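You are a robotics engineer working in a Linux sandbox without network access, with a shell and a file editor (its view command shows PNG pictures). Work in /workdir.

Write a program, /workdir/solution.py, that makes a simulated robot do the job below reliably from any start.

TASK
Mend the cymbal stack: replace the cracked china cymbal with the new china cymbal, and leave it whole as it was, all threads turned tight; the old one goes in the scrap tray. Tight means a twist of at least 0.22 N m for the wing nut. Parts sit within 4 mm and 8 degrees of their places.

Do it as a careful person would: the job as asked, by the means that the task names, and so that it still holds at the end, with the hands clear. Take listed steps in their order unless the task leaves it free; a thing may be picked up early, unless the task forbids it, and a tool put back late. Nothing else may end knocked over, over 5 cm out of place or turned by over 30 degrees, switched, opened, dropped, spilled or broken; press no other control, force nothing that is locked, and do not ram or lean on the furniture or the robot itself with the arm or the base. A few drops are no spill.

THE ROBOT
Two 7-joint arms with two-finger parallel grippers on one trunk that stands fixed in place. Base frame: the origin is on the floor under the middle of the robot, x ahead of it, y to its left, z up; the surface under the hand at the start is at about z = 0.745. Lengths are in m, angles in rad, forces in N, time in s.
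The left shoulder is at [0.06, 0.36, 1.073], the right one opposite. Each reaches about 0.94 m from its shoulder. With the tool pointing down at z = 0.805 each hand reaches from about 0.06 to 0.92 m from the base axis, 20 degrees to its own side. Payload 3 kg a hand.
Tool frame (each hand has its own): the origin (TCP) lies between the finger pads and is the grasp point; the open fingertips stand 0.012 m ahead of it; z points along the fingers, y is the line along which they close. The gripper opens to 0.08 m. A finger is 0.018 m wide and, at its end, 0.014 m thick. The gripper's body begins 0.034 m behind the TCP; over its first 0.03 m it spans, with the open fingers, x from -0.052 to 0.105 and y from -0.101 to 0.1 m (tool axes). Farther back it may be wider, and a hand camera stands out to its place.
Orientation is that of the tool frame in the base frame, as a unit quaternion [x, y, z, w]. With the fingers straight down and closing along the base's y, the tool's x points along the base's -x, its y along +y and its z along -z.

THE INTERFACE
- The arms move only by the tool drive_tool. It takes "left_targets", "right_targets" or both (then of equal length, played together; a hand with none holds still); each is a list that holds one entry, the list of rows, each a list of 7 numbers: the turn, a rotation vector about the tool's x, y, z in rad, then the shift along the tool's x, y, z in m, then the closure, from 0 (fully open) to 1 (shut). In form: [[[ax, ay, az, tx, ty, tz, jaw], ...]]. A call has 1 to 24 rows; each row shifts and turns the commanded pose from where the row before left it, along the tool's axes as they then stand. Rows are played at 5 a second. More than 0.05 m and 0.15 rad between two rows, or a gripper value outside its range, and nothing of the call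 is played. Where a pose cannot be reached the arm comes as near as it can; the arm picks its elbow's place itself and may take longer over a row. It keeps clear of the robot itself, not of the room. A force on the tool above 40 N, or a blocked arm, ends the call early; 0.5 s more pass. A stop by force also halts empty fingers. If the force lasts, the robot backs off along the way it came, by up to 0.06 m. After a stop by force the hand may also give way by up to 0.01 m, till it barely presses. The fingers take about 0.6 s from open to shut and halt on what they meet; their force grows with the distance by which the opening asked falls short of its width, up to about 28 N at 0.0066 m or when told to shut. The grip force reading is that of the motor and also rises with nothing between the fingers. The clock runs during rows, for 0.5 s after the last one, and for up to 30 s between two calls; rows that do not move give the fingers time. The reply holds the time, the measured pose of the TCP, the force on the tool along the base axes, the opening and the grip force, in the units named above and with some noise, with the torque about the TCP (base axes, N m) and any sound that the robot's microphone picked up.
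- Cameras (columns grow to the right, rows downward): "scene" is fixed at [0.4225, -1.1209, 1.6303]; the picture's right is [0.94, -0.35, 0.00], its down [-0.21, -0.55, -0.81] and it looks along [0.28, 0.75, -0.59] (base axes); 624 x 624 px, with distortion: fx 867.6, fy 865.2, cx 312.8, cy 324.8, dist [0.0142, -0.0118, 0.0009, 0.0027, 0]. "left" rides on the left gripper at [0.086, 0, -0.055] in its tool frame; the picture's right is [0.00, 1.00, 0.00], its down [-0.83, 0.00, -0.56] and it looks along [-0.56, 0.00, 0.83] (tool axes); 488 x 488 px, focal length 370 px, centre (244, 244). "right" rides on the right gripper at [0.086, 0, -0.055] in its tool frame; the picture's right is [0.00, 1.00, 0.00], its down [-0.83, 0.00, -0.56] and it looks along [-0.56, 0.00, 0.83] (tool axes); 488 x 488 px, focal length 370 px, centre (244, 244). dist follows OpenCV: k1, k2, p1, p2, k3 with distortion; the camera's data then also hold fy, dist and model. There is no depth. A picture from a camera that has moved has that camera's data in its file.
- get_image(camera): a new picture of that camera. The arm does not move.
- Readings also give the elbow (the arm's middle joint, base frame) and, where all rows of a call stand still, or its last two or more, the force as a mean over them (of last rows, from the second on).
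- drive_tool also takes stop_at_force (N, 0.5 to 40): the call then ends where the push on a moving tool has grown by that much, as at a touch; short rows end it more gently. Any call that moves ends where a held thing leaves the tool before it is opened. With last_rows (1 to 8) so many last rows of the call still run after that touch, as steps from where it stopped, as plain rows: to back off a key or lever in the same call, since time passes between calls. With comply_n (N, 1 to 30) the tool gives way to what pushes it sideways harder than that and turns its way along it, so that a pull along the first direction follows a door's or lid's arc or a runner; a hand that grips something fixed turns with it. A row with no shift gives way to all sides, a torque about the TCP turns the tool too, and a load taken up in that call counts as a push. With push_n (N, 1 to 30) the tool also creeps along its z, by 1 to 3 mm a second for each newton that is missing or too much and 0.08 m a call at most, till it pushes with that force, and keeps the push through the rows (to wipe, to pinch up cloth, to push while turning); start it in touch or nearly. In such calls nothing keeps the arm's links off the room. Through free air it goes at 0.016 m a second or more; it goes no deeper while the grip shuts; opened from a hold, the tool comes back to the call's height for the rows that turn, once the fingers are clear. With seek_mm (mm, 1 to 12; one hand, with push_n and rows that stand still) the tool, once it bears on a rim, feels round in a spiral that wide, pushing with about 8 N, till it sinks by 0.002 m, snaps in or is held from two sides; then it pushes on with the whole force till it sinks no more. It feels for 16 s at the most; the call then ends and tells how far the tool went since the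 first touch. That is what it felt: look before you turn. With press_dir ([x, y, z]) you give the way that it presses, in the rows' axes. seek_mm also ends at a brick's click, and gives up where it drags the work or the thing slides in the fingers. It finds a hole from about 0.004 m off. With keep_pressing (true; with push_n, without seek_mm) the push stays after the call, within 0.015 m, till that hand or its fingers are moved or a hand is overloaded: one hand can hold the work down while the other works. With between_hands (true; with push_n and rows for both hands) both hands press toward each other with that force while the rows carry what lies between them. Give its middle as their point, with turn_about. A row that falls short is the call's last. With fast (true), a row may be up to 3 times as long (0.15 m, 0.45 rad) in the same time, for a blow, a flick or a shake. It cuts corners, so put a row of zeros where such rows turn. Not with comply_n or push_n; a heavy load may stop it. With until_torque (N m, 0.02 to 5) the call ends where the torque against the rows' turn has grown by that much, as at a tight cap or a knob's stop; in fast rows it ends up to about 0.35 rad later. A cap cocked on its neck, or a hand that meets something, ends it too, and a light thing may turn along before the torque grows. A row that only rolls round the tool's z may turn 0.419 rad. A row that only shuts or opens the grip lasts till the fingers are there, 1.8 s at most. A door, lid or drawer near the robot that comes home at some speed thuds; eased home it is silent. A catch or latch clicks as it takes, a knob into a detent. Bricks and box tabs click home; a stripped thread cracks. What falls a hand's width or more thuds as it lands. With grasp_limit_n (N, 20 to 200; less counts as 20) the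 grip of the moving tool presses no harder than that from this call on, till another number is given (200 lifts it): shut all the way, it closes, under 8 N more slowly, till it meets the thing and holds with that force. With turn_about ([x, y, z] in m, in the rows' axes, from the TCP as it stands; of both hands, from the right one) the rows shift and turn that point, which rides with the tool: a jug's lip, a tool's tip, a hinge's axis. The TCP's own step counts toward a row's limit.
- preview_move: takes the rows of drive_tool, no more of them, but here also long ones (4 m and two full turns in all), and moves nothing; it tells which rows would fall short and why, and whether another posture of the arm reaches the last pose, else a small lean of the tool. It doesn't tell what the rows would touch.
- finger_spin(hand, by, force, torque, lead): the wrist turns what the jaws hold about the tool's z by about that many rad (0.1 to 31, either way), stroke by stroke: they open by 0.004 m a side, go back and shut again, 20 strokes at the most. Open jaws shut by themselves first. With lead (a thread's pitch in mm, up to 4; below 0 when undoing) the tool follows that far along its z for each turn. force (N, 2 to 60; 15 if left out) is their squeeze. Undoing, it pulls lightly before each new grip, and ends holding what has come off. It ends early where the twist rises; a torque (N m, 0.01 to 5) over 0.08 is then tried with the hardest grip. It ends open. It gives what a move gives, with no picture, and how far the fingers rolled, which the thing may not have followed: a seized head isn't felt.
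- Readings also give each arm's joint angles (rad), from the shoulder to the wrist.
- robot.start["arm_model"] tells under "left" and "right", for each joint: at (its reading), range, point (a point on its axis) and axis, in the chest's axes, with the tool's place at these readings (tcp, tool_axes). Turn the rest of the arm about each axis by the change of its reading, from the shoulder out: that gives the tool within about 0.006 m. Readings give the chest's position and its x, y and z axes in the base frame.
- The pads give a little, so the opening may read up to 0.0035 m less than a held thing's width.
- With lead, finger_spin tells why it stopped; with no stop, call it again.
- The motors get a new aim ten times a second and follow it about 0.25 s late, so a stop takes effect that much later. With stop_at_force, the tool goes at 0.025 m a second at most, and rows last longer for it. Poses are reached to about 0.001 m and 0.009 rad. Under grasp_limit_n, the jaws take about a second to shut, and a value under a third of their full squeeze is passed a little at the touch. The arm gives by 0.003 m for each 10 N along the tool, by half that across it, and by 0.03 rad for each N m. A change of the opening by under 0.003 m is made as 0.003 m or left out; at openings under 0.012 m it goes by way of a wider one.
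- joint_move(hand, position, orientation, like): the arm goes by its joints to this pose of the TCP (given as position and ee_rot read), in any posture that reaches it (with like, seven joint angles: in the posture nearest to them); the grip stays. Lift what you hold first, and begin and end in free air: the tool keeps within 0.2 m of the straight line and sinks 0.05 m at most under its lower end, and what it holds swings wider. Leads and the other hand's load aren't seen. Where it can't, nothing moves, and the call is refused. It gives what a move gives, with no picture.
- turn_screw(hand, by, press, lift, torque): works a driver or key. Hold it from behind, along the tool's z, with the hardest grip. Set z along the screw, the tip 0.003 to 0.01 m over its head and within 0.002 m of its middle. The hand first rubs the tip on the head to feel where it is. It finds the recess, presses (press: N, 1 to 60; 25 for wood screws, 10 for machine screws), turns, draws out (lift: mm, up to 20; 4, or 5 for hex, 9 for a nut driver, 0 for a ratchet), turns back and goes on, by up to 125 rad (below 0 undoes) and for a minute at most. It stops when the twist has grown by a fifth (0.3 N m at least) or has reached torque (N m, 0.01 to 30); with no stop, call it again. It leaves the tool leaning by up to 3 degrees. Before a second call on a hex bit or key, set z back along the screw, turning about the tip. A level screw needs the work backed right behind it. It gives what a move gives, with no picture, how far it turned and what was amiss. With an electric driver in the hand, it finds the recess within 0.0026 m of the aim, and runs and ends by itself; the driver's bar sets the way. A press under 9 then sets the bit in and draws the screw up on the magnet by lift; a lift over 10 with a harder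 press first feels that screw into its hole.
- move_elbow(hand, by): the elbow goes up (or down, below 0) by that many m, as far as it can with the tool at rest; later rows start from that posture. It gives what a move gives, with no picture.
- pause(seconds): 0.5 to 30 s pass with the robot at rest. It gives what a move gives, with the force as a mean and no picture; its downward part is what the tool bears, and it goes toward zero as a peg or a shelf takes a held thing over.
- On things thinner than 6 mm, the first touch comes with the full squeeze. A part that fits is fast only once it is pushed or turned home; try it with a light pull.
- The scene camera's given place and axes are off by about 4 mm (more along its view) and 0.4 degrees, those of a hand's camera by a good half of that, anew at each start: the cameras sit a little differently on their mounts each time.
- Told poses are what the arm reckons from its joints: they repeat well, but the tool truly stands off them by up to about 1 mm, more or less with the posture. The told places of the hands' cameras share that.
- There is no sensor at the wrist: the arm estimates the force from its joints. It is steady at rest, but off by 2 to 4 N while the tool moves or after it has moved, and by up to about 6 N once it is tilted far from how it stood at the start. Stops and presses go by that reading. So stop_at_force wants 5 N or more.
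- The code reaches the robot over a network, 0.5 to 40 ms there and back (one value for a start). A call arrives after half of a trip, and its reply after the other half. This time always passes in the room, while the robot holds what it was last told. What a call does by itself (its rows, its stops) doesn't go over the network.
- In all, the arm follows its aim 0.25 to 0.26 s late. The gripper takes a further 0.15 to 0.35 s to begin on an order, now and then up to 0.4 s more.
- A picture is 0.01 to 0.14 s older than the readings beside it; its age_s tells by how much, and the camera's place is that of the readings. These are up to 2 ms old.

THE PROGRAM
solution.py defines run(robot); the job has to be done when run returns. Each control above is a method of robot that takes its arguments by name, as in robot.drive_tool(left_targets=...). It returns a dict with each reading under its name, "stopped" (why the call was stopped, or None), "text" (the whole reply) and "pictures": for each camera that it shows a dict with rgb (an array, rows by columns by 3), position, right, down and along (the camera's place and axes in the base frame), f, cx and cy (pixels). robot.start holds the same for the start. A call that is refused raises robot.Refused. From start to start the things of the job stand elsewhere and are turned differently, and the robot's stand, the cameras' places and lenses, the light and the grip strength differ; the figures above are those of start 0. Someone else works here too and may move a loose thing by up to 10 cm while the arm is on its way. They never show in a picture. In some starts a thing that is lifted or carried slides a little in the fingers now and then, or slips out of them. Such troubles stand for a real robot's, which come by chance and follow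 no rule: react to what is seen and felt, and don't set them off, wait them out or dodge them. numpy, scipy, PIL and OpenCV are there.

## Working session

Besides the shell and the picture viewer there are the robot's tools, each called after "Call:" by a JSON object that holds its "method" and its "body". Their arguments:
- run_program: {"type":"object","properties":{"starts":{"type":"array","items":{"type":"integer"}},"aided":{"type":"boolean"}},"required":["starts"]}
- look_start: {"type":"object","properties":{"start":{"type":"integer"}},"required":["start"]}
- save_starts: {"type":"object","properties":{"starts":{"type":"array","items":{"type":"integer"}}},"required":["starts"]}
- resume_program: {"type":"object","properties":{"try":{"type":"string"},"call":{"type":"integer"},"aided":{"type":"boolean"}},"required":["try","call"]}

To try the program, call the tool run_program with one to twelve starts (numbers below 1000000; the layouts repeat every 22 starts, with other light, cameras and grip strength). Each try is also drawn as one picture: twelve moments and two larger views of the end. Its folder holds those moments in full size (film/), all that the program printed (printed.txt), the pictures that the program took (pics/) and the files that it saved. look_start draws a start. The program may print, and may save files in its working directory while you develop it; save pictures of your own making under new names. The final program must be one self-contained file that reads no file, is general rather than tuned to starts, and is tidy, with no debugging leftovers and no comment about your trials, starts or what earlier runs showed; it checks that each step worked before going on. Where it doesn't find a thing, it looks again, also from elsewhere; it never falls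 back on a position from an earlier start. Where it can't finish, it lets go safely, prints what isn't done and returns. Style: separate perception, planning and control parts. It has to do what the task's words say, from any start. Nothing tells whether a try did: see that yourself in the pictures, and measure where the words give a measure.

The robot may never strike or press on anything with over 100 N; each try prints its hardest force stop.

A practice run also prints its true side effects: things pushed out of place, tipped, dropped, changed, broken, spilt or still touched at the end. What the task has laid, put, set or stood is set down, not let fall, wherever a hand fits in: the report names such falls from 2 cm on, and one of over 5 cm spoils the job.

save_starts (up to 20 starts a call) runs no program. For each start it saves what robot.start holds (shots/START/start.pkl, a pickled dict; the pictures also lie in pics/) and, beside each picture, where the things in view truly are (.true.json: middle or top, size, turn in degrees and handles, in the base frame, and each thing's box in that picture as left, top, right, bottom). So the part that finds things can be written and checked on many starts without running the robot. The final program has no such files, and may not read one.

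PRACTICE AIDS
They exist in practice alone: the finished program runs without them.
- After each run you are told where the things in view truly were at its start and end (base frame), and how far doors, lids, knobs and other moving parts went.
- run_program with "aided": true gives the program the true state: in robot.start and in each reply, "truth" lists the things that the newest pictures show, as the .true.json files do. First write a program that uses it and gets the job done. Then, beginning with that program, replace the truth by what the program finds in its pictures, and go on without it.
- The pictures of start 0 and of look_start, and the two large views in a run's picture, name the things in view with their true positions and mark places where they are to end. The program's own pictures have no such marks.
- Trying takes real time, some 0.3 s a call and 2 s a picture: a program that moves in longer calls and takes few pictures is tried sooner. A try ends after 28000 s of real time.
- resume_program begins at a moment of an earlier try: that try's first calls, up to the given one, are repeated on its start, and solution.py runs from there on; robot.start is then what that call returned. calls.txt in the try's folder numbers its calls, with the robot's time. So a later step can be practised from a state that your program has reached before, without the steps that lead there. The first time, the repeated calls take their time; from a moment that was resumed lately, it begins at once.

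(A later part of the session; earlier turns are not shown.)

```bash
cd /workdir && cat src/p4_arm.py src/p5_job.py
```

```text
# ---------------------------------------------------------------------------
# Control: one arm
# ---------------------------------------------------------------------------

class Setback(Exception):
    """A step did not work as meant; another attempt may."""


class Arm:
    def __init__(self, robot, side):
        self.robot, self.side = robot, side
        self.closure = 0.0
        self.offset = np.zeros(3)       # the TCP as the camera's place gives it, less its own reading
        self.mount, self.mount_score = find_mount(robot.start['pictures'][side])
        self._read(robot.start)

    def _read(self, reply):
        self.told = Pose(np.array(reply[f'{self.side}_position']),
                         Rotation.from_quat(reply[f'{self.side}_ee_rot']).as_matrix())
        self.opening = reply[f'{self.side}_opening']
        self.force = np.array(reply[f'{self.side}_wrist_force'])
        self.twist = reply[f'{self.side}_moment'][2]

    @property
    def pose(self):
        return Pose(self.told.at + self.offset, self.told.axes)

    @property
    def yaw(self):
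        return yaw_and_lean(self.told.axes, self.side)[0]

    def look(self):
        picture = self.robot.get_image(camera=self.side)['pictures'][self.side]
        if self.mount_score < 0.7 and self.closure == 0:
            self.mount, self.mount_score = max((self.mount, self.mount_score), find_mount(picture),
                                               key=lambda found: found[1])
        view = View(picture, self.opening, self.mount)
        self.offset = view.tool.at - self.told.at
        return view

    def drive(self, steps, **options):
        """Play steps (turn and shift along the tool's axes); returns why they were stopped, or None."""
        rows = [[*map(float, step), self.closure] for step in steps]
        for first in range(0, len(rows), 24):
            reply = self.robot.drive_tool(**{f'{self.side}_targets': [rows[first:first + 24]]}, **options)
            self._read(reply)
            if reply['stopped']:
                return reply['stopped']
        return None

    def follow(self, waypoints, stride=0.035, **options):
        steps, here = [], self.pose
        for waypoint in waypoints:
            start = here
            (yaw, lean), (last_yaw, last_lean) = (yaw_and_lean(p.axes, self.side) for p in (start, waypoint))
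            swing = abs(last_yaw - yaw) + np.linalg.norm(last_lean - lean)
            count = int(max(np.linalg.norm(waypoint.at - start.at) / stride, swing / 0.14)) + 1
            if waypoint is not waypoints[-1] and np.linalg.norm(waypoint.at - start.at) + swing < 0.001:
                continue
            for share in np.arange(1, count + 1) / count:
                there = between(self.side, start, waypoint, share)
                step = here.inverse().carrying(there)
                steps.append([*rotation_vector(step.axes), *step.at])
                here = there
        return self.drive(steps + [np.zeros(6)], **options)

    def distance_to(self, pose):
        return float(np.linalg.norm(pose.at - self.pose.at))

    def settle(self, pose):
        """Go the last millimetres to a pose."""
        for _ in range(3):
            if self.distance_to(pose) < 0.0004 and np.abs(pose.axes - self.pose.axes).max() < 0.015:
                break
            self.follow([pose])
        if self.distance_to(pose) > 0.003:
            raise Setback(f'the {self.side} hand cannot get to {np.round(pose.at, 3)}')

    def feel_to(self, pose, stride=0.005, limit=8):
        """Go straight to a pose unless something is in the way; a first stop may be the reading's noise."""
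        for _ in range(2):
            self.follow([pose], stride, stop_at_force=limit)
            if self.distance_to(pose) < 0.002:
                return True
            stride = min(stride, 0.002)
        return False

    def roll(self, angle, pitch=0.0, stride=0.4, **options):
        """Turn the upright hand by a yaw, rising with it as on a thread."""
        count = int(abs(angle) / stride) + 1
        step = np.array([0, 0, -angle, 0, 0, -pitch * angle / (2 * np.pi)]) / count
        return self.drive([step] * count + [np.zeros(6)], **options)

    def set_opening(self, opening):
        self.closure = float(1 - opening / 0.08)
        self.drive([np.zeros(6)])


# ---------------------------------------------------------------------------
# Control: the job
# ---------------------------------------------------------------------------

class Part:
    def __init__(self, name, kind):
        self.name, self.kind = name, kind
        self.pose = None        # where it was last seen
        self.hold = None        # its pose in the tool's frame, while it is held
        self.parking = None     # its place on the table


class Job:
    TIGHT = 0.34                # N m that the nut must bear; well over what the task asks

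    def __init__(self, robot):
        self.left, self.right = Arm(robot, 'left'), Arm(robot, 'right')
        self.nut = Part('wing nut', NUT)
        self.top_felt, self.middle_felt = Part('top felt', FELT), Part('middle felt', FELT)
        self.bell = Part('bell cymbal', BELL)
        self.cracked, self.new = Part('cracked china', CHINA), Part('new china', CHINA)
        self.stacked = [self.cracked, self.middle_felt, self.bell, self.top_felt, self.nut]
        self.parts = self.stacked + [self.new]
        self.held = {}          # arm: part
        self.tip = self.peg = self.tray = None

    def steps(self):
        left, right, between_nut_and_china = self.left, self.right, [self.top_felt, self.bell, self.middle_felt]
        return [('finding the stack', self.find_stack),
                ('finding the new china and the tray', self.find_supplies),
                ('undoing the wing nut', self.take_off_nut),
                *[(f'taking off the {part.name}', partial(self.park, left, part))
                  for part in between_nut_and_china + [self.cracked]],
                ('clearing the left hand', partial(self.rest, left)),
                ('putting the cracked china in the scrap tray', self.scrap),
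                ('fetching the new china', partial(self.park, right, self.new)),
                ('clearing the right hand', partial(self.rest, right)),
                *[(f'putting on the {part.name}', partial(self.put_on, part))
                  for part in [self.new] + between_nut_and_china[::-1]],
                ('tightening the wing nut', self.put_on_nut)]

    # -- moving about

    def travel(self, arm, goal):
        """Go to a pose through free air; a stop is looked into before going on."""
        for _ in range(3):
            part = self.held.get(arm)
            hanging = part.kind.height + 0.003 - (arm.pose.axes @ part.hold.at)[2] if part else 0.025
            posts = [post for post in (self.tip, self.peg) if post is not None]
            stop = arm.follow(path(arm.side, arm.pose, goal, hanging, posts))
            if not stop:
                return
            if part:
                self.check_hold(arm)
            if 'held thing' not in stop:
                break
        raise Setback(f'the {arm.side} hand was stopped on its way')

    def rest(self, arm):
        place = np.array([0.6, 0.38 * SIGN[arm.side], 1.0])
        self.travel(arm, Pose(place, leaning(arm.side, place) if arm.pose.tilt < 2.9 else arm.pose.axes))

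    def look_at(self, arm, place, height):
        self.travel(arm, viewpoint(arm.side, place, height))
        return arm.look()

    # -- finding things

    def hunt(self, arm, name, detect, near=None):
        """Look down on one part of the table after another till `detect` finds its thing."""
        places = survey_places(arm.side)
        if near is not None:
            places = [at_height(near, TABLE_Z)] + sorted(places, key=partial(gap, near))
        for place in places:
            match = detect(self.look_at(arm, place, 0.3))
            if match:
                yield match.pose
        raise Setback(f'the {name} was not found')

    def find_stack(self):
        self.sight_stack()
        self.note_stacked_poses()
        wishes = {self.nut: (-0.03, 0.21), self.bell: (-0.15, 0.13), self.top_felt: (-0.03, 0.305),
                  self.middle_felt: (-0.15, 0.28), self.cracked: (-0.165, -0.14)}
        views = [self.look_at(self.left, at_height(self.tip + offset, TABLE_Z), 0.3)
                 for offset in ([-0.12, -0.05, 0], [-0.1, 0.2, 0])]
        places = choose_places(views, self.tip, [(offset, part.kind.radius) for part, offset in wishes.items()])
        for part, place in zip(wishes, places):
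            part.parking = place
        self.new.parking = self.cracked.parking

    def sight_stack(self):
        """Measure the place of the rod's tip from close by, with the empty left hand; returns that view."""
        arm, count = self.left, 1 + len(self.stacked)
        shape = stack_outline(count)
        heights = TABLE_Z + np.array([0.11, 0.122, 0.134]) if self.tip is None else [self.tip[2]]

        def detect(view):
            return search(view, None, heights, anywhere, shape)

        known = [] if self.tip is None else [upright(self.tip)]
        for guess in chain(known, self.hunt(arm, 'stack', detect, self.tip)):
            view = self.look_at(arm, guess.at, 0.05)
            if self.nut in self.stacked:
                match = fit(view, shape, guess, 0.005, 0.005 if self.tip is None else 0)
                tip = match.pose.at if is_sure(match) else None
            else:
                tip = recognise_rod(view, guess.at, count)
            if tip is not None:
                self.tip = tip
                return view

    def note_stacked_poses(self):
        for count, part in enumerate(self.stacked, 2):
            part.pose = upright(self.tip + UP * level_in_stack(count))

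    def find_supplies(self):
        self.find_tray()
        heights = TABLE_Z + np.arange(0.03, 0.09, 0.012)
        detect = partial(search, kind=CHINA, heights=heights, allowed=self.clear_of_others(self.new))
        self.new.pose = next(self.hunt(self.right, self.new.name, detect))
        self.peg = self.new.pose.at + UP * 0.012

    def find_tray(self):
        detect = partial(search, kind=TRAY, heights=[TABLE_Z + 0.03], allowed=anywhere)
        near = None if self.tray is None else self.tray.at
        self.tray = next(self.hunt(self.right, 'scrap tray', detect, near))

    def clear_of_others(self, part):
        """A test for places that are not those of another part of the same kind."""
        others = [other.pose.at for other in self.parts if other is not part and other.kind is part.kind
                  and other.pose is not None and (other not in self.stacked or part.kind is CHINA)]

        def allowed(places):
            clear = anywhere(places)
            for other in others:
                clear &= np.linalg.norm((places - other)[..., :2], axis=-1) > part.kind.radius
            return clear
        return allowed

    def locate(self, arm, part):
        """Measure a part's pose from close by, searching for it if it is not where it was."""
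        kind = part.kind
        if part in self.stacked:
            view = self.sight_stack()
            self.note_stacked_poses()
            if kind is NUT:
                match = search(view, NUT, self.tip[2] + np.array([0.001, 0.008]), within(self.tip, 0.003))
                pose = match and match.pose
            else:
                pose = recognise(view, kind, part.pose, 0.003, 0.001)
            if pose is None:
                self.stacked.remove(part)
                raise Setback(f'the {part.name} is not on the stack')
            part.pose = pose
            return
        heights = TABLE_Z + kind.height + np.arange(0.004, 0.11, 0.015 if kind.radius > 0.05 else 0.03)
        detect = partial(search, kind=kind, heights=heights, allowed=self.clear_of_others(part))
        for guess in chain([part.pose], self.hunt(arm, part.name, detect, part.pose.at)):
            pose = recognise(self.look_at(arm, guess.at, 0.08), kind, guess, 0.006, 0.008)
            if pose is not None:
                part.pose = pose
                return

    # -- taking and leaving parts

    def reach_round(self, arm, part, **how):
        """Bring the open fingers round a part, and make sure that it is still there."""
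        arm.set_opening(GRIPS[part.kind].opening)
        goal = grip_pose(arm.side, part.kind, part.pose, **how)
        self.travel(arm, Pose(at_height(goal.at, arm.pose.at[2]), goal.axes))
        if not arm.feel_to(goal):
            raise Setback(f'the fingers met something on their way to the {part.name}')
        pose = recognise(arm.look(), part.kind, part.pose, 0.004, 0.002)
        if pose is None:
            raise Setback(f'the {part.name} is not between the fingers')
        part.pose = pose
        arm.settle(grip_pose(arm.side, part.kind, pose, **how))

    def grip(self, arm, part):
        grip = GRIPS[part.kind]
        arm.set_opening(grip.squeeze)
        if abs(arm.opening - grip.width) > 0.004:
            raise Setback(f'the grip on the {part.name} is not as wide as it should be')

    def lift(self, arm, part):
        """Lift a gripped part straight up till it is clear of what it was on."""
        part.hold = arm.pose.inverse().carrying(part.pose)
        self.held[arm] = part
        clear = max([TABLE_Z + 0.03] + [post[2] for post in (self.tip, self.peg) if gap(post, part.pose.at) < 0.135])
        lifted = arm.feel_to(arm.pose.raised(clear + 0.01 + part.kind.height - part.pose.at[2]), limit=10)
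        self.check_hold(arm)
        if not lifted:
            raise Setback(f'the {part.name} does not come free')
        if part in self.stacked:
            self.stacked.remove(part)

    def pick(self, arm, part):
        self.locate(arm, part)
        self.reach_round(arm, part)
        self.grip(arm, part)
        self.lift(arm, part)

    def check_hold(self, arm):
        """See how the held part sits in the fingers now; returns the view with that part left out."""
        part, view = self.held[arm], arm.look()
        pose = recognise(view, part.kind, view.tool.carrying(part.hold), 0.007, 0.007, tilt=0.15)
        if pose is None:
            raise Setback(f'the {part.name} is no longer properly in the fingers')
        part.pose, part.hold = pose, view.tool.inverse().carrying(pose)
        for radius, bottom, top in part.kind.solids:
            view.mask(pose.world(join([circle(radius, bottom), circle(radius, top)]).points))
        return view

    def release(self, arm):
        part = self.held.pop(arm)
        part.pose = arm.pose.carrying(part.hold)
        arm.set_opening(GRIPS[part.kind].opening)

    def set_down(self, arm, place):
        """Stand the held part on the surface at a place, and see that it stays there."""
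        part = self.held[arm]
        top = place + UP * part.kind.height
        self.travel(arm, placing_pose(arm.side, part.kind, part.hold, top + UP * 0.04))
        self.check_hold(arm)
        goal = placing_pose(arm.side, part.kind, part.hold, top - UP * 0.001)
        arm.feel_to(goal.raised(0.008))
        self.check_hold(arm)
        arm.feel_to(placing_pose(arm.side, part.kind, part.hold, top - UP * 0.001), stride=0.002)
        if arm.pose.carrying(part.hold).at[2] > top[2] + 0.012:
            raise Setback(f'something is in the way under the {part.name}')
        self.release(arm)
        pose = recognise(arm.look(), part.kind, upright(part.pose.at, part.pose.yaw), 0.006, 0.006)
        arm.follow([arm.pose.raised(0.05)])
        if pose is None:
            raise Setback(f'the {part.name} did not stay where it was set down')
        part.pose = pose

    def park(self, arm, part):
        self.pick(arm, part)
        self.set_down(arm, part.parking)

    def scrap(self):
        arm, part = self.right, self.cracked
        self.find_tray()
        self.pick(arm, part)
        self.set_down(arm, self.tray.at - UP * TRAY.height)
        self.find_tray()
        if np.abs(self.tray.local(part.pose.at)[:2]).max() > TRAY.radius - CHINA.radius:
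            raise Setback('the cracked china is not inside the tray')

    # -- building up the stack

    def aim_at_rod(self, part):
        """Bring the held part to where the camera sees the rod past it, and measure the rod."""
        arm, kind = self.left, part.kind
        if kind is NUT:
            aside = np.array([0.0, 0.02, 0.005])
        else:
            aside = -outward(arm.side, self.tip) * (kind.radius + 0.025)
        self.travel(arm, placing_pose(arm.side, kind, part.hold, self.tip + UP * (kind.height + 0.013) + aside))
        tip = recognise_rod(self.check_hold(arm), self.tip, 1 + len(self.stacked))
        if tip is None:
            raise Setback('the rod is not where it was')
        self.tip = tip

    def thread_on(self, part, level):
        """Lower the held part over the rod till its top is at a level over the tip."""
        arm, kind = self.left, part.kind

        def pose_at(height, miss):
            return placing_pose(arm.side, kind, part.hold, self.tip + miss + UP * height)

        self.aim_at_rod(part)
        self.travel(arm, pose_at(kind.height + 0.013, 0))
        arm.feel_to(pose_at(kind.seat + 0.009, 0))
        for miss in [np.zeros(3), *circle(0.0012, 0, count=6).points]:
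            self.check_hold(arm)
            arm.settle(pose_at(kind.seat + 0.003, miss))
            entered = max(level, kind.seat - 0.008)
            arm.feel_to(pose_at(entered, miss), stride=0.002, limit=6)
            self.check_hold(arm)
            if part.pose.at[2] - self.tip[2] < entered + 0.0025:
                break
            arm.follow([pose_at(kind.seat + 0.004, miss)])
        else:
            raise Setback(f'the {part.name} does not go over the rod')
        arm.feel_to(arm.pose.raised(self.tip[2] + level - part.pose.at[2]))
        self.release(arm)
        self.stacked.append(part)

    def put_on(self, part):
        arm = self.left
        if part not in self.stacked:
            self.sight_stack()
            self.pick(arm, part)
            self.thread_on(part, level_in_stack(2 + len(self.stacked)))
        view = self.sight_stack()
        self.note_stacked_poses()
        pose = recognise(view, part.kind, part.pose, 0.004, 0.004, tilt=0.1)
        if pose is None or gap(pose.at, self.tip) > 0.003 or abs(pose.at[2] - part.pose.at[2]) > 0.003:
            self.stacked.remove(part)
            raise Setback(f'the {part.name} does not sit in its place')

    # -- the wing nut

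    def regrip_nut(self, yaw, lead):
        """With open fingers, roll back to about a yaw, look at the nut and grip its hub again."""
        arm, nut = self.left, self.nut
        arm.roll(yaw - arm.yaw)
        pose = recognise(arm.look(), NUT, nut.pose, 0.003, 0.002)
        if pose is None:
            raise Setback('the wing nut is not between the fingers')
        nut.pose = pose
        if gap(pose.at, self.tip) > 0.001:
            self.tip = at_height((pose.at + self.tip) / 2, self.tip[2])
        centred = Pose(at_height(self.tip, pose.at[2]), pose.axes)
        arm.settle(grip_pose(arm.side, NUT, centred, yaw - np.pi / 2, lead))
        self.grip(arm, nut)

    def turn_nut(self, to_yaw, **options):
        arm, nut = self.left, self.nut
        hold = arm.pose.inverse().carrying(nut.pose)
        stop = arm.roll(to_yaw - arm.yaw, PITCH, **options)
        nut.pose = upright(at_height(self.tip, arm.pose.carrying(hold).at[2]), arm.pose.carrying(hold).yaw)
        return stop

    def nut_is_free(self):
        """Pull lightly: a nut that is still on its thread holds the hand back."""
        arm, start = self.left, self.left.pose
        arm.follow([start.raised(0.003)], stride=0.0015)
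        free = arm.pose.at[2] - start.at[2] > 0.002
        arm.follow([start])
        return free

    def take_off_nut(self):
        arm, nut = self.left, self.nut
        if nut not in self.stacked:
            return self.park(arm, nut)
        self.locate(arm, nut)
        self.reach_round(arm, nut, lowest_yaw=NUT_YAWS[0])
        self.grip(arm, nut)
        for _ in range(24):
            self.turn_nut(0.0)
            if nut.pose.at[2] - self.tip[2] > NUT_REST - 0.0015 and self.nut_is_free():
                self.lift(arm, nut)
                return self.set_down(arm, nut.parking)
            arm.set_opening(GRIPS[NUT].opening)
            self.regrip_nut(-np.pi, 0.0)
        raise Setback('the wing nut does not come off')

    def put_on_nut(self):
        arm, nut, lead = self.left, self.nut, -0.45
        seated = level_in_stack(len(STACK))
        if nut in self.stacked:
            self.locate(arm, nut)
            self.reach_round(arm, nut)
        else:
            self.sight_stack()
            self.pick(arm, nut)
            self.thread_on(nut, NUT_REST)
        for _ in range(30):
            self.regrip_nut(wrapped(nut.pose.yaw + lead, NUT_YAWS[1] - np.pi, np.pi), lead)
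            near = nut.pose.at[2] - self.tip[2] < seated + 0.0005
            self.turn_nut(-np.pi, stride=0.14 if near else 0.4, until_torque=self.TIGHT + 0.06)
            loaded = arm.twist
            arm.set_opening(GRIPS[NUT].opening)
            if loaded - arm.twist > self.TIGHT:
                arm.follow([arm.pose.raised(0.06)])
                if nut.pose.at[2] - self.tip[2] > seated + 0.002:
                    raise Setback('the wing nut binds before it is down')
                return
        raise Setback('the wing nut does not get tight')

    # -- when things go wrong

    def free_hand(self, arm):
        """Leave whatever the hand holds in a safe place, and draw the hand up."""
        part = self.held.get(arm)
        if part and part not in self.stacked:
            try:
                self.check_hold(arm)
                self.set_down(arm, part.parking)
            except Setback:
                pass
        if arm in self.held:
            self.release(arm)
        elif arm.closure:
            arm.set_opening(0.08)
        if arm.pose.at[2] < TABLE_Z + 0.17:
            arm.feel_to(Pose(at_height(arm.pose.at, TABLE_Z + 0.17), arm.pose.axes), limit=12)

    def attempt(self, step, times=5):
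        """Returns None once the step has worked, else its last setback."""
        last = None
        for _ in range(times):
            try:
                step()
                return None
            except Setback as setback:
                last = setback
                for arm in (self.left, self.right):
                    self.free_hand(arm)
        return last


def run(robot):
    job = Job(robot)
    steps = job.steps()
    for index, (name, step) in enumerate(steps):
        setback = job.attempt(step)
        if setback:
            print(f'Gave up {name}: {setback}. Not done:', ', '.join(name for name, _ in steps[index:]))
            break
    else:
        print('The stack is mended and the cracked china lies in the scrap tray.')
    for arm in (job.left, job.right):
        job.attempt(partial(job.rest, arm), times=1)
```

```bash
cd /workdir && cat src/z_log.py lib.py mont.py
```

```text
# ===== development logging (not part of the final program) =====
import time as _time, pickle as _pickle, traceback as _tb
np.set_printoptions(precision=1, suppress=True, linewidth=200)
_L = {'f': None, 'n': 0, 't': 0, 'truth': [], 'T0': _time.time(), 'views': {}, 'job': None, 'notes': []}
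def _log(*a):
    if _L['f'] is None: _L['f'] = open('log.txt', 'w')
    print('%4d %6.1f %4d' % (_L['n'], _L['t'], _time.time() - _L['T0']), *a, file=_L['f'], flush=True)
class _Robot:
    def __init__(s, r): s.r = r; s.start = r.start; s.Refused = r.Refused
    def __getattr__(s, name):
        def call(**k):
            rep = getattr(s.r, name)(**k); _L['n'] += 1; _L['t'] = rep.get('time', _L['t'])
            if name == 'get_image':
                _L['truth'] = rep.get('truth', [])
                tr = ['%s%s t%s y%s' % (t['name'].replace('cymbal', '').strip()[:5], [round(v * 1000) for v in t['centre']], t.get('tilt'), t.get('yaw')) for t in _L['truth'] if 'centre' in t and any(w in t['name'] for w in ('felt', 'nut', 'bell', 'china', 'stand'))]
                _log('PIC', k['camera'], *tr)
            else:
                sd = 'left' if 'left_targets' in k or k.get('hand') == 'left' else 'right'
                ex = [l[:90] for l in rep['text'].split('\n') if not l.startswith(('left_', 'right_', 'chest', 'time', 'left joints', 'right joints', 'stops so')) and l.strip()]
                R = Rotation.from_quat(rep[sd + '_ee_rot']).as_matrix()
                _log('  ', sd[0], len(k.get(sd + '_targets', [[]])[0]), np.array(rep[sd + '_position']) * 1000, 'y%.2f' % yaw_and_lean(R, sd)[0], 'F', rep[sd + '_wrist_force'], 'Mz', rep[sd + '_moment'][2], 'w', rep[sd + '_opening'], rep[sd + '_grasp_force'], {a: b for a, b in k.items() if 'targets' not in a} or '', ex or '')
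                if 'heard' in rep['text']: _L['notes'].append('%d:%s' % (_L['n'], [e for e in ex if 'heard' in e]))
            return rep
        return call
def _wrap_fit(f):
    def g(view, shape, guess, *a, **k):
        m = f(view, shape, guess, *a, **k)
        import sys
        who = sys._getframe(1).f_code.co_name
        if who not in ('search', 'find_mount', '<genexpr>', '<listcomp>'):
            _log('      fit', who, m.pose.at * 1000, 'd', (m.pose.at - guess.at) * 1000, 'tilt %.1f yaw %.0f score %.2f seen %.2f' % (np.degrees(m.pose.tilt), np.degrees(m.pose.yaw), m.score, m.seen))
        return m
    return g
fit = _wrap_fit(fit)
_search = search
def search(view, kind, *a, **k):
    m = _search(view, kind, *a, **k)
    _log('      search', kind and kind.radius, m and (m.pose.at * 1000, round(np.degrees(m.pose.yaw)), round(np.degrees(m.pose.tilt)), round(m.score, 2)))
    return m
_look = Arm.look
def _look2(self):
    v = _look(self); _L['views'][_L['n']] = dict(side=self.side, opening=self.opening, mount=tuple(self.mount), truth=_L['truth'])
    _pickle.dump(_L['views'], open('views.pkl', 'wb'))
    return v
Arm.look = _look2
def _wrap(name):
    f = getattr(Job, name)
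    def g(self, *a, **k):
        _log('>>', name, *[x.name for x in a if isinstance(x, Part)])
        return f(self, *a, **k)
    setattr(Job, name, g)
for _n in 'find_stack find_supplies sight_stack locate reach_round lift set_down scrap aim_at_rod thread_on put_on take_off_nut put_on_nut free_hand nut_is_free'.split():
    if hasattr(Job, _n): _wrap(_n)
def _sb(self, *a):
    Exception.__init__(self, *a); _log('!! SETBACK', *a); _L['notes'].append('%d:%s' % (_L['n'], a[0]))
Setback.__init__ = _sb
_run = run
def run(robot):
    try: _run(_Robot(robot))
    except Exception: _log(_tb.format_exc()); print(_tb.format_exc()[-600:])
    print('calls', _L['n'], 'sim', _L['t'], 'real', int(_time.time() - _L['T0']), str(_L['notes'])[:500])
import glob
_src=''.join(open(f).read() for f in sorted(glob.glob('/workdir/src/p[0-2]*.py')))
exec(compile(_src,'lib','exec'))
from dev import load,mont,truth
import re,json,os,time
np.set_printoptions(precision=2,suppress=True,linewidth=170)
def draw(view,shape,pose,k=3,box=None,col=(0,255,0),img=None):
    o=shape(pose.local(view.camera.at));px=view.project(pose.world(o.points));sh=view.shows(px)
    a=cv2.resize(view.rgb.astype(np.uint8),None,fx=k,fy=k,interpolation=cv2.INTER_CUBIC) if img is None else img
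    for p,s in zip(px,sh):
        cv2.circle(a,tuple(int(v*16) for v in ((p+.5)*k-.5)),18,col if s else (0,0,255),-1,cv2.LINE_AA,4)
    if box is not None:
        c=view.project(pose.at) if np.isscalar(box) else np.array(box[:2]);h=box if np.isscalar(box) else box[2]
        a=cv2.getRectSubPix(a,(2*h*k,2*h*k),(float(int(c[0]*k)),float(int(c[1]*k))))
    return a
def oldrun(d,mountpic=None):
    """pictures of an exploration run with opening and truth"""
    w={'l':0.08,'r':0.08};seq=[]
    for l in open(d+'/printed.txt'):
        m=re.match(r'([lr]) .* w ([\d.]+) ',l)
        if m: w[m[1]]=float(m[2])
        if 'TRUTH' in l: seq.append((dict(w),eval(l.split('TRUTH')[1])))
    fs=[f for f in sorted(glob.glob(d+'/pics/*.png')) if '/000_' not in f]
    assert len(fs)==len(seq),(len(fs),len(seq))
    s=int(d.split('start')[1]);M={k:find_mount(load(f'shots/{s}/pics/000_{k}'))[0] for k in ('left','right')}
    out=[]
    for f,(w,t) in zip(fs,seq):
        k='left' if 'left' in f else 'right'
        out.append((os.path.basename(f)[:-4],View(load(f),w[k[0]],M[k]),t))
    return out
import sys
from PIL import Image, ImageDraw
def mont(files,out,cols,sz=None,labels=None):
    ims=[Image.open(f).convert('RGB') if isinstance(f,str) else Image.fromarray(f) for f in files]
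    if sz: ims=[i.resize((sz,int(sz*i.size[1]/i.size[0])),Image.LANCZOS) for i in ims]
    w,h=max(i.size[0] for i in ims),max(i.size[1] for i in ims)
    rows=(len(ims)+cols-1)//cols
    M=Image.new('RGB',(w*cols,h*rows))
    for k,i in enumerate(ims):
        M.paste(i,((k%cols)*w,(k//cols)*h))
        if labels: ImageDraw.Draw(M).text(((k%cols)*w+3,(k//cols)*h+3),str(labels[k]),fill=(0,255,0))
    M.save(out)
```

```bash
cd /workdir && ls runs/015_start2 && wc -l runs/015_start2/log.txt && sed -n 1,140p runs/015_start0/log.txt | cut -c1-260
```

```text
calls.txt
film
film.png
log.txt
pics
printed.txt
solution.py
views.pkl
1994 runs/015_start2/log.txt
   0    0.0    0 >> find_stack
   0    0.0    0 >> sight_stack
   1    5.5    3    l 24 [ 705.7  207.3 1050.1] y-2.79 F [0.1, -1.1, 0.8] Mz 0.14 w 0.08 0.0  
   2    7.4    4    l 7 [ 741.5  207.7 1045.4] y-3.36 F [-0.3, -2.6, 0.3] Mz 0.1 w 0.08 0.0  
   3    7.4    5 PIC left felt[785, 95, 845] t0 y-90.0 new c[810, -150, 796] t0 y-90.0 small[785, 95, 823] t0 y-90.0 wing [785, 95, 865] t0 y-90.0 crack[785, 95, 801] t0 y-90.0 table[785, 95, 810] t0 y-90.0
   3    7.4    5       search None (array([784.7,  96. , 866.6]), 0, 0, 0.72)
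   4    9.9    7    l 7 [780.2  98.4 916.1] y-3.50 F [1.5, -1.2, -0.6] Mz 0.1 w 0.08 0.0  
   5    9.9    7 PIC left felt[785, 95, 845] t0 y-90.0 new c[810, -150, 796] t0 y-90.0 small[785, 95, 823] t0 y-90.0 wing [785, 95, 865] t0 y-90.0 crack[785, 95, 801] t0 y-90.0 table[785, 95, 810] t0 y-90.0
   5    9.9    7       fit sight_stack [784.9  95.2 867.6] d [ 0.2 -0.8  1. ] tilt 0.0 yaw 0 score 0.70 seen 0.98
   6   12.0    8    l 8 [ 629.4   64.9 1045.1] y-3.62 F [0.6, -2.8, 0.9] Mz 0.24 w 0.08 0.0  
   7   12.0    9 PIC left felt[785, 95, 845] t0 y-90.0 new c[810, -150, 796] t0 y-90.0 small[785, 95, 823] t0 y-90.0 wing [785, 95, 865] t0 y-90.0 crack[785, 95, 801] t0 y-90.0 table[785, 95, 810] t0 y-90.0
   8   14.3   10    l 9 [ 647.1  300.5 1045. ] y-3.25 F [0.4, -2.0, 0.1] Mz 0.29 w 0.08 0.0  
   9   14.3   11 PIC left felt[785, 95, 845] t0 y-90.0 new c[810, -150, 796] t0 y-90.0 small[785, 95, 823] t0 y-90.0 wing [785, 95, 865] t0 y-90.0 crack[785, 95, 801] t0 y-90.0 table[785, 95, 810] t0 y-90.0
   9   14.3   11 >> find_supplies
  10   19.9   14    r 24 [ 721.3 -204.7 1041. ] y2.78 F [-1.0, -1.0, -0.1] Mz -0.02 w 0.08 0.0  
  11   21.8   15    r 7 [ 741.2 -209.2 1044.9] y3.36 F [0.0, 0.5, -1.6] Mz -0.08 w 0.08 0.2  
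  12   21.8   16 PIC right felt[785, 95, 845] t0 y-90.0 new c[810, -150, 796] t0 y-90.0 small[785, 95, 823] t0 y-90.0 wing [785, 95, 865] t0 y-90.0 crack[785, 95, 801] t0 y-90.0 table[785, 95, 810] t0 y-90.0
  12   21.8   17       search 0.1125 (array([ 865. , -371.7,  775.9]), 0, 0, 0.77)
  13   24.2   19    r 2 [ 740.7 -209.7 1045.2] y3.36 F [-0.3, 0.7, -1.6] Mz -0.14 w 0.08 0.1  
  14   24.2   19 PIC right felt[785, 95, 845] t0 y-90.0 new c[810, -150, 796] t0 y-90.0 small[785, 95, 823] t0 y-90.0 wing [785, 95, 865] t0 y-90.0 crack[785, 95, 801] t0 y-90.0 table[785, 95, 810] t0 y-90.0
  14   24.2   20       search 0.09 (array([ 810.4, -149. ,  812.7]), 0, 0, 0.7)
  14   24.2   20 >> take_off_nut
  14   24.2   20 >> locate wing nut
  14   24.2   20 >> sight_stack
  15   27.5   22    l 10 [781.9  96.4 918.9] y-3.49 F [-0.4, -1.0, -0.5] Mz 0.11 w 0.08 0.1  
  16   27.5   22 PIC left felt[785, 95, 845] t0 y-90.0 new c[810, -150, 796] t0 y-90.0 small[785, 95, 823] t0 y-90.0 wing [785, 95, 865] t0 y-90.0 crack[785, 95, 801] t0 y-90.0 table[785, 95, 810] t0 y-90.0
  16   27.5   22       fit sight_stack [784.9  95.3 867.6] d [0.  0.1 0. ] tilt 0.0 yaw 0 score 0.70 seen 0.98
  16   27.5   22       search 0.023 (array([785.1,  94.9, 869.2]), 90, 0, 0.67)
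  16   27.5   22 >> reach_round wing nut
  17   28.8   23    l 1 [781.8  96.5 918.9] y-3.49 F [-0.5, -1.1, -0.4] Mz 0.1 w 0.058 0.2  
  18   33.3   25    l 20 [785.6  95.3 918.7] y-1.58 F [-0.1, -0.7, 0.9] Mz 0.04 w 0.058 0.1  
  19   36.0   27    l 11 [785.8  95.8 873. ] y-1.58 F [-0.7, -0.8, 1.8] Mz -0.03 w 0.058 0.1 {'stop_at_force': 8} 
  20   36.0   28 PIC left felt[785, 95, 845] t0 y-90.0 new c[810, -150, 796] t0 y-90.0 small[785, 95, 823] t0 y-90.0 wing [785, 95, 865] t0 y-90.0 crack[785, 95, 801] t0 y-90.0 table[785, 95, 810] t0 y-90.0
  20   36.0   28       fit recognise [785.4  95.3 869.2] d [ 0.3  0.4 -0. ] tilt 0.0 yaw 90 score 0.67 seen 1.00
  21   36.9   28    l 2 [786.   96.1 871.8] y-1.56 F [-1.2, -0.6, 1.3] Mz 0.01 w 0.058 0.1  
  22   38.2   31    l 1 [785.5  96.1 871.7] y-1.56 F [-3.4, -0.4, 1.1] Mz -0.02 w 0.0139 28.1  
  23   39.8   38    l 5 [785.3  95.9 872.1] y0.00 F [-1.9, -2.8, 1.0] Mz -0.14 w 0.0139 28.3  
  24   41.2   40    l 1 [785.8  96.  872.1] y0.00 F [-1.1, -0.7, 1.2] Mz -0.04 w 0.0578 0.0  
  25   43.6   42    l 9 [785.9  96.3 872.6] y-3.14 F [-0.3, -0.9, 1.2] Mz -0.02 w 0.0578 0.0  
  26   43.6   42 PIC left felt[785, 95, 845] t0 y-90.0 new c[810, -150, 796] t0 y-90.0 small[785, 95, 823] t0 y-90.0 wing [785, 95, 865] t0 y-1.0 crack[785, 95, 801] t0 y-90.0 table[785, 95, 810] t0 y-90.0
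  26   43.6   42       fit recognise [785.1  94.6 868.4] d [ 0.1 -0.7 -1.2] tilt 0.0 yaw 178 score 0.65 seen 1.00
  27   44.5   43    l 2 [785.1  96.  870.8] y-3.17 F [-0.1, -0.2, 1.5] Mz -0.03 w 0.0578 0.1  
  28   45.4   44    l 2 [784.9  96.  871.9] y-3.17 F [-0.3, 0.2, 0.9] Mz -0.07 w 0.0578 0.0  
  29   46.3   44    l 2 [785.2  96.  871. ] y-3.17 F [-0.7, 0.0, 0.5] Mz -0.01 w 0.0578 0.0  
  30   48.0   48    l 1 [785.2  95.5 871.3] y-3.17 F [-0.6, -2.1, 0.0] Mz 0.08 w 0.0139 27.7  
  31   50.3   57    l 9 [785.7  95.9 872.3] y-0.00 F [0.3, -1.0, -0.8] Mz -0.11 w 0.0139 28.2  
  32   51.8   59    l 1 [785.7  96.  872.2] y0.00 F [0.3, -0.7, -0.9] Mz -0.15 w 0.0573 0.1  
  33   54.1   61    l 9 [785.4  95.7 871.8] y-3.14 F [-0.3, -0.2, 0.9] Mz -0.19 w 0.0573 0.1  
  34   54.1   61 PIC left felt[785, 95, 845] t0 y-90.0 new c[810, -150, 796] t0 y-90.0 small[785, 95, 823] t0 y-90.0 wing [785, 95, 866] t0 y-180.0 crack[785, 95, 801] t0 y-90.0 table[785, 95, 810] t0 y-90.0
  34   54.1   61       fit recognise [785.   94.2 869.1] d [ 0.1 -1.  -0.3] tilt 0.0 yaw -1 score 0.66 seen 1.00
  35   55.7   64    l 1 [785.4  95.6 871.8] y-3.14 F [-0.1, -0.5, 0.8] Mz -0.19 w 0.0139 27.7  
  36   58.0   75    l 9 [785.5  96.  873. ] y0.01 F [0.0, -1.4, -0.1] Mz -0.06 w 0.0139 28.3  
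  37   59.3   77    l 1 [785.6  96.  873.1] y-0.00 F [0.1, -1.3, -0.3] Mz -0.01 w 0.0579 0.1  
  38   61.6   78    l 9 [785.8  96.2 873.5] y-3.14 F [-0.4, 0.2, -0.2] Mz -0.11 w 0.0579 0.0  
  39   61.6   79 PIC left felt[785, 95, 845] t0 y-90.0 new c[810, -150, 796] t0 y-90.0 small[785, 95, 823] t0 y-90.0 wing [785, 95, 867] t0 y0.0 crack[785, 95, 801] t0 y-90.0 table[785, 95, 810] t0 y-90.0
  39   61.6   79       fit recognise [785.1  94.9 869.8] d [ 0.2  0.2 -0.5] tilt 0.0 yaw 179 score 0.64 seen 1.00
  40   62.5   79    l 2 [784.5  95.5 872.3] y-3.15 F [-0.4, -0.2, 0.6] Mz 0.04 w 0.0579 0.1  
  41   63.5   80    l 2 [785.8  95.4 873.3] y-3.15 F [-0.8, 0.4, 0.5] Mz -0.01 w 0.0579 0.1  
  42   64.3   81    l 2 [785.   95.5 873. ] y-3.15 F [-0.2, 0.3, 0.1] Mz -0.07 w 0.0579 0.1  
  43   65.7   84    l 1 [784.9  95.5 872.8] y-3.15 F [0.1, 0.3, 0.0] Mz -0.02 w 0.0139 28.2  
  44   68.0   92    l 9 [786.1  95.9 873.8] y0.00 F [2.4, -1.9, 1.2] Mz 0.04 w 0.0139 27.7  
  45   69.1   94    l 1 [785.   96.3 873.4] y-0.00 F [-0.1, -0.9, 0.6] Mz 0.07 w 0.0579 0.1  
  46   71.4   96    l 9 [785.1  96.2 873.3] y-3.14 F [0.1, -0.8, 1.0] Mz 0.1 w 0.0579 0.0  
  47   71.4   96 PIC left felt[785, 95, 845] t0 y-90.0 new c[810, -150, 796] t0 y-90.0 small[785, 95, 823] t0 y-90.0 wing [785, 95, 867] t0 y180.0 crack[785, 95, 801] t0 y-90.0 table[785, 95, 810] t0 y-90.0
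  47   71.4   96       fit recognise [785.   94.9 870.4] d [ 0.   0.2 -0.4] tilt 0.0 yaw -0 score 0.65 seen 1.00
  48   72.3   97    l 2 [785.8  95.1 873.2] y-3.14 F [0.2, -0.3, 1.4] Mz -0.08 w 0.0579 0.1  
  49   73.2   97    l 2 [785.1  95.3 873.3] y-3.15 F [0.6, -0.4, 1.6] Mz 0.13 w 0.0579 0.0  
  50   74.5  100    l 1 [785.1  95.5 873.3] y-3.15 F [0.7, 0.4, 1.6] Mz 0.04 w 0.0139 27.1  
  51   77.0  109    l 9 [785.7  95.9 874.3] y0.01 F [4.9, -1.3, -0.4] Mz -0.09 w 0.0139 28.4  
  52   78.9  112    l 1 [785.7  95.9 874.4] y0.01 F [-0.1, -1.0, -0.5] Mz -0.06 w 0.0581 0.1  
  53   81.2  114    l 9 [785.4  95.5 874.3] y-3.15 F [0.2, -0.2, 1.0] Mz 0.04 w 0.0581 0.0  
  54   81.2  115 PIC left felt[785, 95, 845] t0 y-90.0 new c[810, -150, 796] t0 y-90.0 small[785, 95, 823] t0 y-90.0 wing [785, 95, 868] t0 y0.0 crack[785, 95, 801] t0 y-90.0 table[785, 95, 810] t0 y-90.0
  54   81.2  115       fit recognise [784.8  94.3 870.9] d [-0.2 -0.4 -0.5] tilt 0.0 yaw -179 score 0.66 seen 1.00
  55   82.1  115    l 2 [784.8  95.9 873.8] y-3.12 F [0.1, -1.0, 1.0] Mz -0.02 w 0.0581 0.2  
  56   83.0  116    l 2 [785.8  95.3 873.5] y-3.12 F [-0.2, -0.8, 1.2] Mz 0.01 w 0.0581 0.0  
  57   83.9  116    l 2 [784.8  96.  873.8] y-3.12 F [0.3, -0.8, 0.6] Mz -0.02 w 0.0581 0.1  
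  58   85.4  119    l 1 [784.7  95.7 873.8] y-3.12 F [0.5, -1.9, 0.6] Mz 0.0 w 0.0139 27.8  
  59   87.8  127    l 9 [785.9  95.9 874.9] y0.00 F [2.7, -2.0, 0.7] Mz -0.14 w 0.0139 27.9  
  60   89.5  130    l 1 [785.9  95.9 874.8] y0.01 F [-0.8, 0.3, 0.5] Mz -0.14 w 0.0581 0.0  
  61   91.8  131    l 9 [785.   96.3 875.2] y-3.15 F [0.6, -0.2, 0.3] Mz -0.06 w 0.0581 0.0  
  62   91.8  132 PIC left felt[785, 95, 845] t0 y-90.0 new c[810, -150, 796] t0 y-90.0 small[785, 95, 823] t0 y-90.0 wing [785, 95, 868] t0 y179.0 crack[785, 95, 801] t0 y-90.0 table[785, 95, 810] t0 y-90.0
  62   91.8  132       fit recognise [784.7  94.2 871.6] d [-0.3 -0.5 -0.4] tilt 0.0 yaw 0 score 0.66 seen 1.00
  63   92.7  132    l 2 [785.   96.1 874.1] y-3.13 F [0.9, 0.0, 0.9] Mz 0.06 w 0.0581 0.0  
  64   93.6  133    l 2 [785.6  95.2 874.1] y-3.13 F [0.6, 0.4, 0.8] Mz 0.14 w 0.0581 0.1  
  65   94.5  134    l 2 [785.4  96.6 874.5] y-3.14 F [0.9, 0.0, 0.2] Mz -0.17 w 0.0581 0.0  
  66   96.2  136    l 1 [785.3  95.8 874.5] y-3.14 F [1.0, -2.3, 0.1] Mz -0.02 w 0.0139 27.4  
  67   98.5  145    l 9 [785.5  95.9 875.6] y0.00 F [-0.4, -0.4, 1.1] Mz 0.0 w 0.0139 27.8  
  68   99.9  147    l 1 [785.5  95.8 875.6] y0.00 F [0.0, -1.1, 0.4] Mz -0.03 w 0.058 0.0  
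  69  102.2  149    l 9 [785.5  96.4 875.7] y-3.14 F [0.0, -0.7, -0.7] Mz -0.01 w 0.058 0.0  
  70  102.2  149 PIC left felt[785, 95, 845] t0 y-90.0 new c[810, -150, 796] t0 y-90.0 small[785, 95, 823] t0 y-90.0 wing [785, 95, 869] t0 y-1.0 crack[785, 95, 801] t0 y-90.0 table[785, 95, 810] t0 y-90.0
  70  102.2  149       fit recognise [784.5  94.9 872. ] d [-0.5  0.1 -0.7] tilt 0.0 yaw -180 score 0.69 seen 1.00
  71  103.1  150    l 2 [785.   95.4 875.8] y-3.14 F [-0.3, -1.0, -0.9] Mz 0.03 w 0.058 0.0  
  72  104.0  151    l 2 [785.9  95.1 874.8] y-3.13 F [-0.4, -0.4, -0.3] Mz -0.02 w 0.058 0.0  
  73  104.9  151    l 2 [785.2  95.5 874.6] y-3.14 F [0.2, -0.8, -0.4] Mz -0.13 w 0.058 0.2  
  74  106.2  153    l 1 [785.1  95.6 874.6] y-3.14 F [0.2, -0.1, -0.2] Mz -0.15 w 0.0139 27.6  
  75  108.5  163    l 9 [785.6  96.  875.5] y0.00 F [-0.1, 1.9, 0.6] Mz -0.19 w 0.0139 27.3  
  76  109.8  164    l 1 [785.3  95.5 875.4] y0.00 F [-0.8, -0.4, 0.6] Mz -0.07 w 0.0581 0.0  
  77  112.1  166    l 9 [785.4  95.8 875.5] y-3.15 F [-0.4, -0.1, 0.0] Mz -0.15 w 0.0581 0.1  
  78  112.1  167 PIC left felt[785, 95, 845] t0 y-90.0 new c[810, -150, 796] t0 y-90.0 small[785, 95, 823] t0 y-90.0 wing [785, 95, 870] t0 y179.0 crack[785, 95, 801] t0 y-90.0 table[785, 95, 810] t0 y-90.0
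  78  112.1  167       fit recognise [784.7  94.9 872.7] d [-0.3  0.1 -0.2] tilt 0.0 yaw -2 score 0.68 seen 1.00
  79  113.1  167    l 2 [785.4  95.3 875.7] y-3.16 F [0.3, -0.6, 0.3] Mz -0.04 w 0.0581 0.0  
  80  114.0  168    l 2 [784.7  95.8 875.7] y-3.17 F [0.7, 0.1, 0.5] Mz -0.06 w 0.0581 0.0  
  81  114.9  168    l 2 [785.3  95.5 875.4] y-3.17 F [0.3, 0.0, 0.7] Mz 0.08 w 0.0581 0.0  
  82  116.2  171    l 1 [785.3  95.7 875.5] y-3.17 F [-0.2, 0.5, 0.7] Mz 0.04 w 0.0139 28.2  
  83  118.5  179    l 9 [785.4  95.9 876.3] y0.00 F [2.1, 1.8, 0.7] Mz -0.1 w 0.0139 28.0  
  84  120.0  182    l 1 [785.2  95.1 876.2] y-0.00 F [0.7, -1.1, 0.7] Mz -0.21 w 0.058 0.1  
  85  122.3  183    l 9 [785.3  95.2 876.1] y-3.15 F [-0.4, -0.5, 0.7] Mz -0.15 w 0.058 0.0  
  86  122.3  184 PIC left felt[785, 95, 845] t0 y-90.0 new c[810, -150, 796] t0 y-90.0 small[785, 95, 823] t0 y-90.0 wing [785, 95, 870] t0 y0.0 crack[785, 95, 801] t0 y-90.0 table[785, 95, 810] t0 y-90.0
  86  122.3  184       fit recognise [784.6  94.8 873.3] d [-0.4  0.1 -0.2] tilt 0.0 yaw 179 score 0.67 seen 1.00
  87  123.3  184    l 2 [785.3  95.1 876.1] y-3.15 F [-0.1, -1.0, 1.0] Mz -0.17 w 0.058 0.0  
  88  124.2  185    l 2 [785.2  96.  876.3] y-3.15 F [-0.3, -1.1, 1.0] Mz -0.09 w 0.058 0.0  
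  89  125.1  185    l 2 [786.2  95.5 876.1] y-3.15 F [-0.7, -1.1, 0.0] Mz 0.06 w 0.058 0.0  
  90  126.4  188    l 1 [786.1  95.4 876.2] y-3.15 F [-0.7, -1.2, 0.2] Mz 0.07 w 0.0139 28.1  
  91  128.7  198    l 9 [784.7  95.7 877. ] y0.01 F [-5.2, 2.6, 1.6] Mz 0.04 w 0.0139 28.3  
  92  130.4  201    l 1 [784.7  95.8 877. ] y0.01 F [0.2, 0.0, -0.8] Mz 0.05 w 0.0573 0.0  
  93  132.7  202    l 9 [785.9  95.6 876.5] y-3.15 F [-0.4, -0.4, 1.2] Mz -0.03 w 0.0573 0.0  
  94  132.7  203 PIC left felt[785, 95, 845] t0 y-90.0 new c[810, -150, 796] t0 y-90.0 small[785, 95, 823] t0 y-90.0 wing [785, 95, 871] t0 y-180.0 crack[785, 95, 801] t0 y-90.0 table[785, 95, 810] t0 y-90.0
  94  132.7  203       fit recognise [784.6  94.8 873.9] d [-0.3  0.1 -0.2] tilt 0.0 yaw -1 score 0.65 seen 1.00
  95  133.7  203    l 2 [786.1  95.5 876.6] y-3.15 F [-0.6, -0.4, 1.0] Mz -0.14 w 0.0573 0.0  
  96  134.6  204    l 2 [784.3  95.2 877.4] y-3.15 F [-0.2, -0.5, 0.7] Mz -0.03 w 0.0573 0.0  
  97  135.5  204    l 2 [785.8  95.4 876.5] y-3.16 F [-1.2, -0.7, 1.6] Mz -0.06 w 0.0573 0.0  
  98  136.8  207    l 1 [785.8  95.3 876.6] y-3.16 F [-1.1, -0.7, 1.5] Mz -0.05 w 0.0139 28.0  
  99  139.1  215    l 9 [785.2  95.9 877.5] y0.01 F [-4.4, 1.2, 0.7] Mz -0.06 w 0.0139 28.2  
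 100  141.0  218    l 1 [785.2  95.9 877.6] y0.00 F [0.3, 0.1, 0.1] Mz 0.04 w 0.0584 0.0  
 101  143.3  219    l 9 [786.1  95.2 877.4] y-3.14 F [-0.7, -1.2, -0.8] Mz -0.25 w 0.0584 0.0  
 102  143.3  220 PIC left felt[785, 95, 845] t0 y-90.0 new c[810, -150, 796] t0 y-90.0 small[785, 95, 823] t0 y-90.0 wing [785, 95, 872] t0 y0.0 crack[785, 95, 801] t0 y-90.0 table[785, 95, 810] t0 y-90.0
 102  143.3  220       fit recognise [784.6  94.5 874.5] d [-0.4 -0.3 -0.3] tilt 0.0 yaw 179 score 0.68 seen 1.00
 103  144.3  220    l 2 [786.1  95.3 877.4] y-3.15 F [-0.6, -0.9, -0.8] Mz -0.14 w 0.0584 0.1  
 104  145.2  221    l 2 [785.1  95.8 877.3] y-3.16 F [-0.5, -0.8, -0.4] Mz -0.09 w 0.0584 0.0  
 105  146.1  221    l 2 [785.9  95.2 877.6] y-3.15 F [-1.1, -1.0, -0.1] Mz -0.13 w 0.0584 0.0  
 106  147.4  224    l 1 [786.   95.5 877.7] y-3.15 F [-1.0, -0.9, -0.5] Mz -0.07 w 0.0139 28.2  
 107  149.7  232    l 9 [785.3  95.7 878.5] y0.01 F [-4.8, 0.8, 1.2] Mz 0.01 w 0.0139 27.8  
 107  149.7  232 >> nut_is_free
 108  151.0  236    l 4 [785.4  95.7 878.5] y0.01 F [-3.1, 0.0, -1.9] Mz 0.03 w 0.0139 28.2  
 109  151.9  239    l 2 [785.3  95.7 878.5] y0.00 F [0.8, -1.4, -6.3] Mz 0.04 w 0.0139 27.8  
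 110  153.8  242    l 1 [785.6  95.6 879. ] y0.00 F [-0.2, -0.6, 0.6] Mz 0.0 w 0.0578 0.0  
 111  156.1  244    l 9 [785.8  96.  881. ] y-3.14 F [0.2, -0.6, 0.3] Mz -0.12 w 0.0578 0.1  
 112  156.1  244 PIC left felt[785, 95, 845] t0 y-90.0 new c[810, -150, 796] t0 y-90.0 small[785, 95, 823] t0 y-90.0 wing [785, 95, 872] t0 y180.0 crack[785, 95, 801] t0 y-90.0 table[785, 95, 810] t0 y-90.0
 112  156.1  244       fit recognise [784.9  94.7 875.3] d [-0.  -0.1 -0.1] tilt 0.0 yaw 1 score 0.68 seen 1.00
 113  157.1  245    l 2 [785.3  95.  878.1] y-3.12 F [0.0, 0.6, 0.7] Mz 0.0 w 0.0578 0.2  
```

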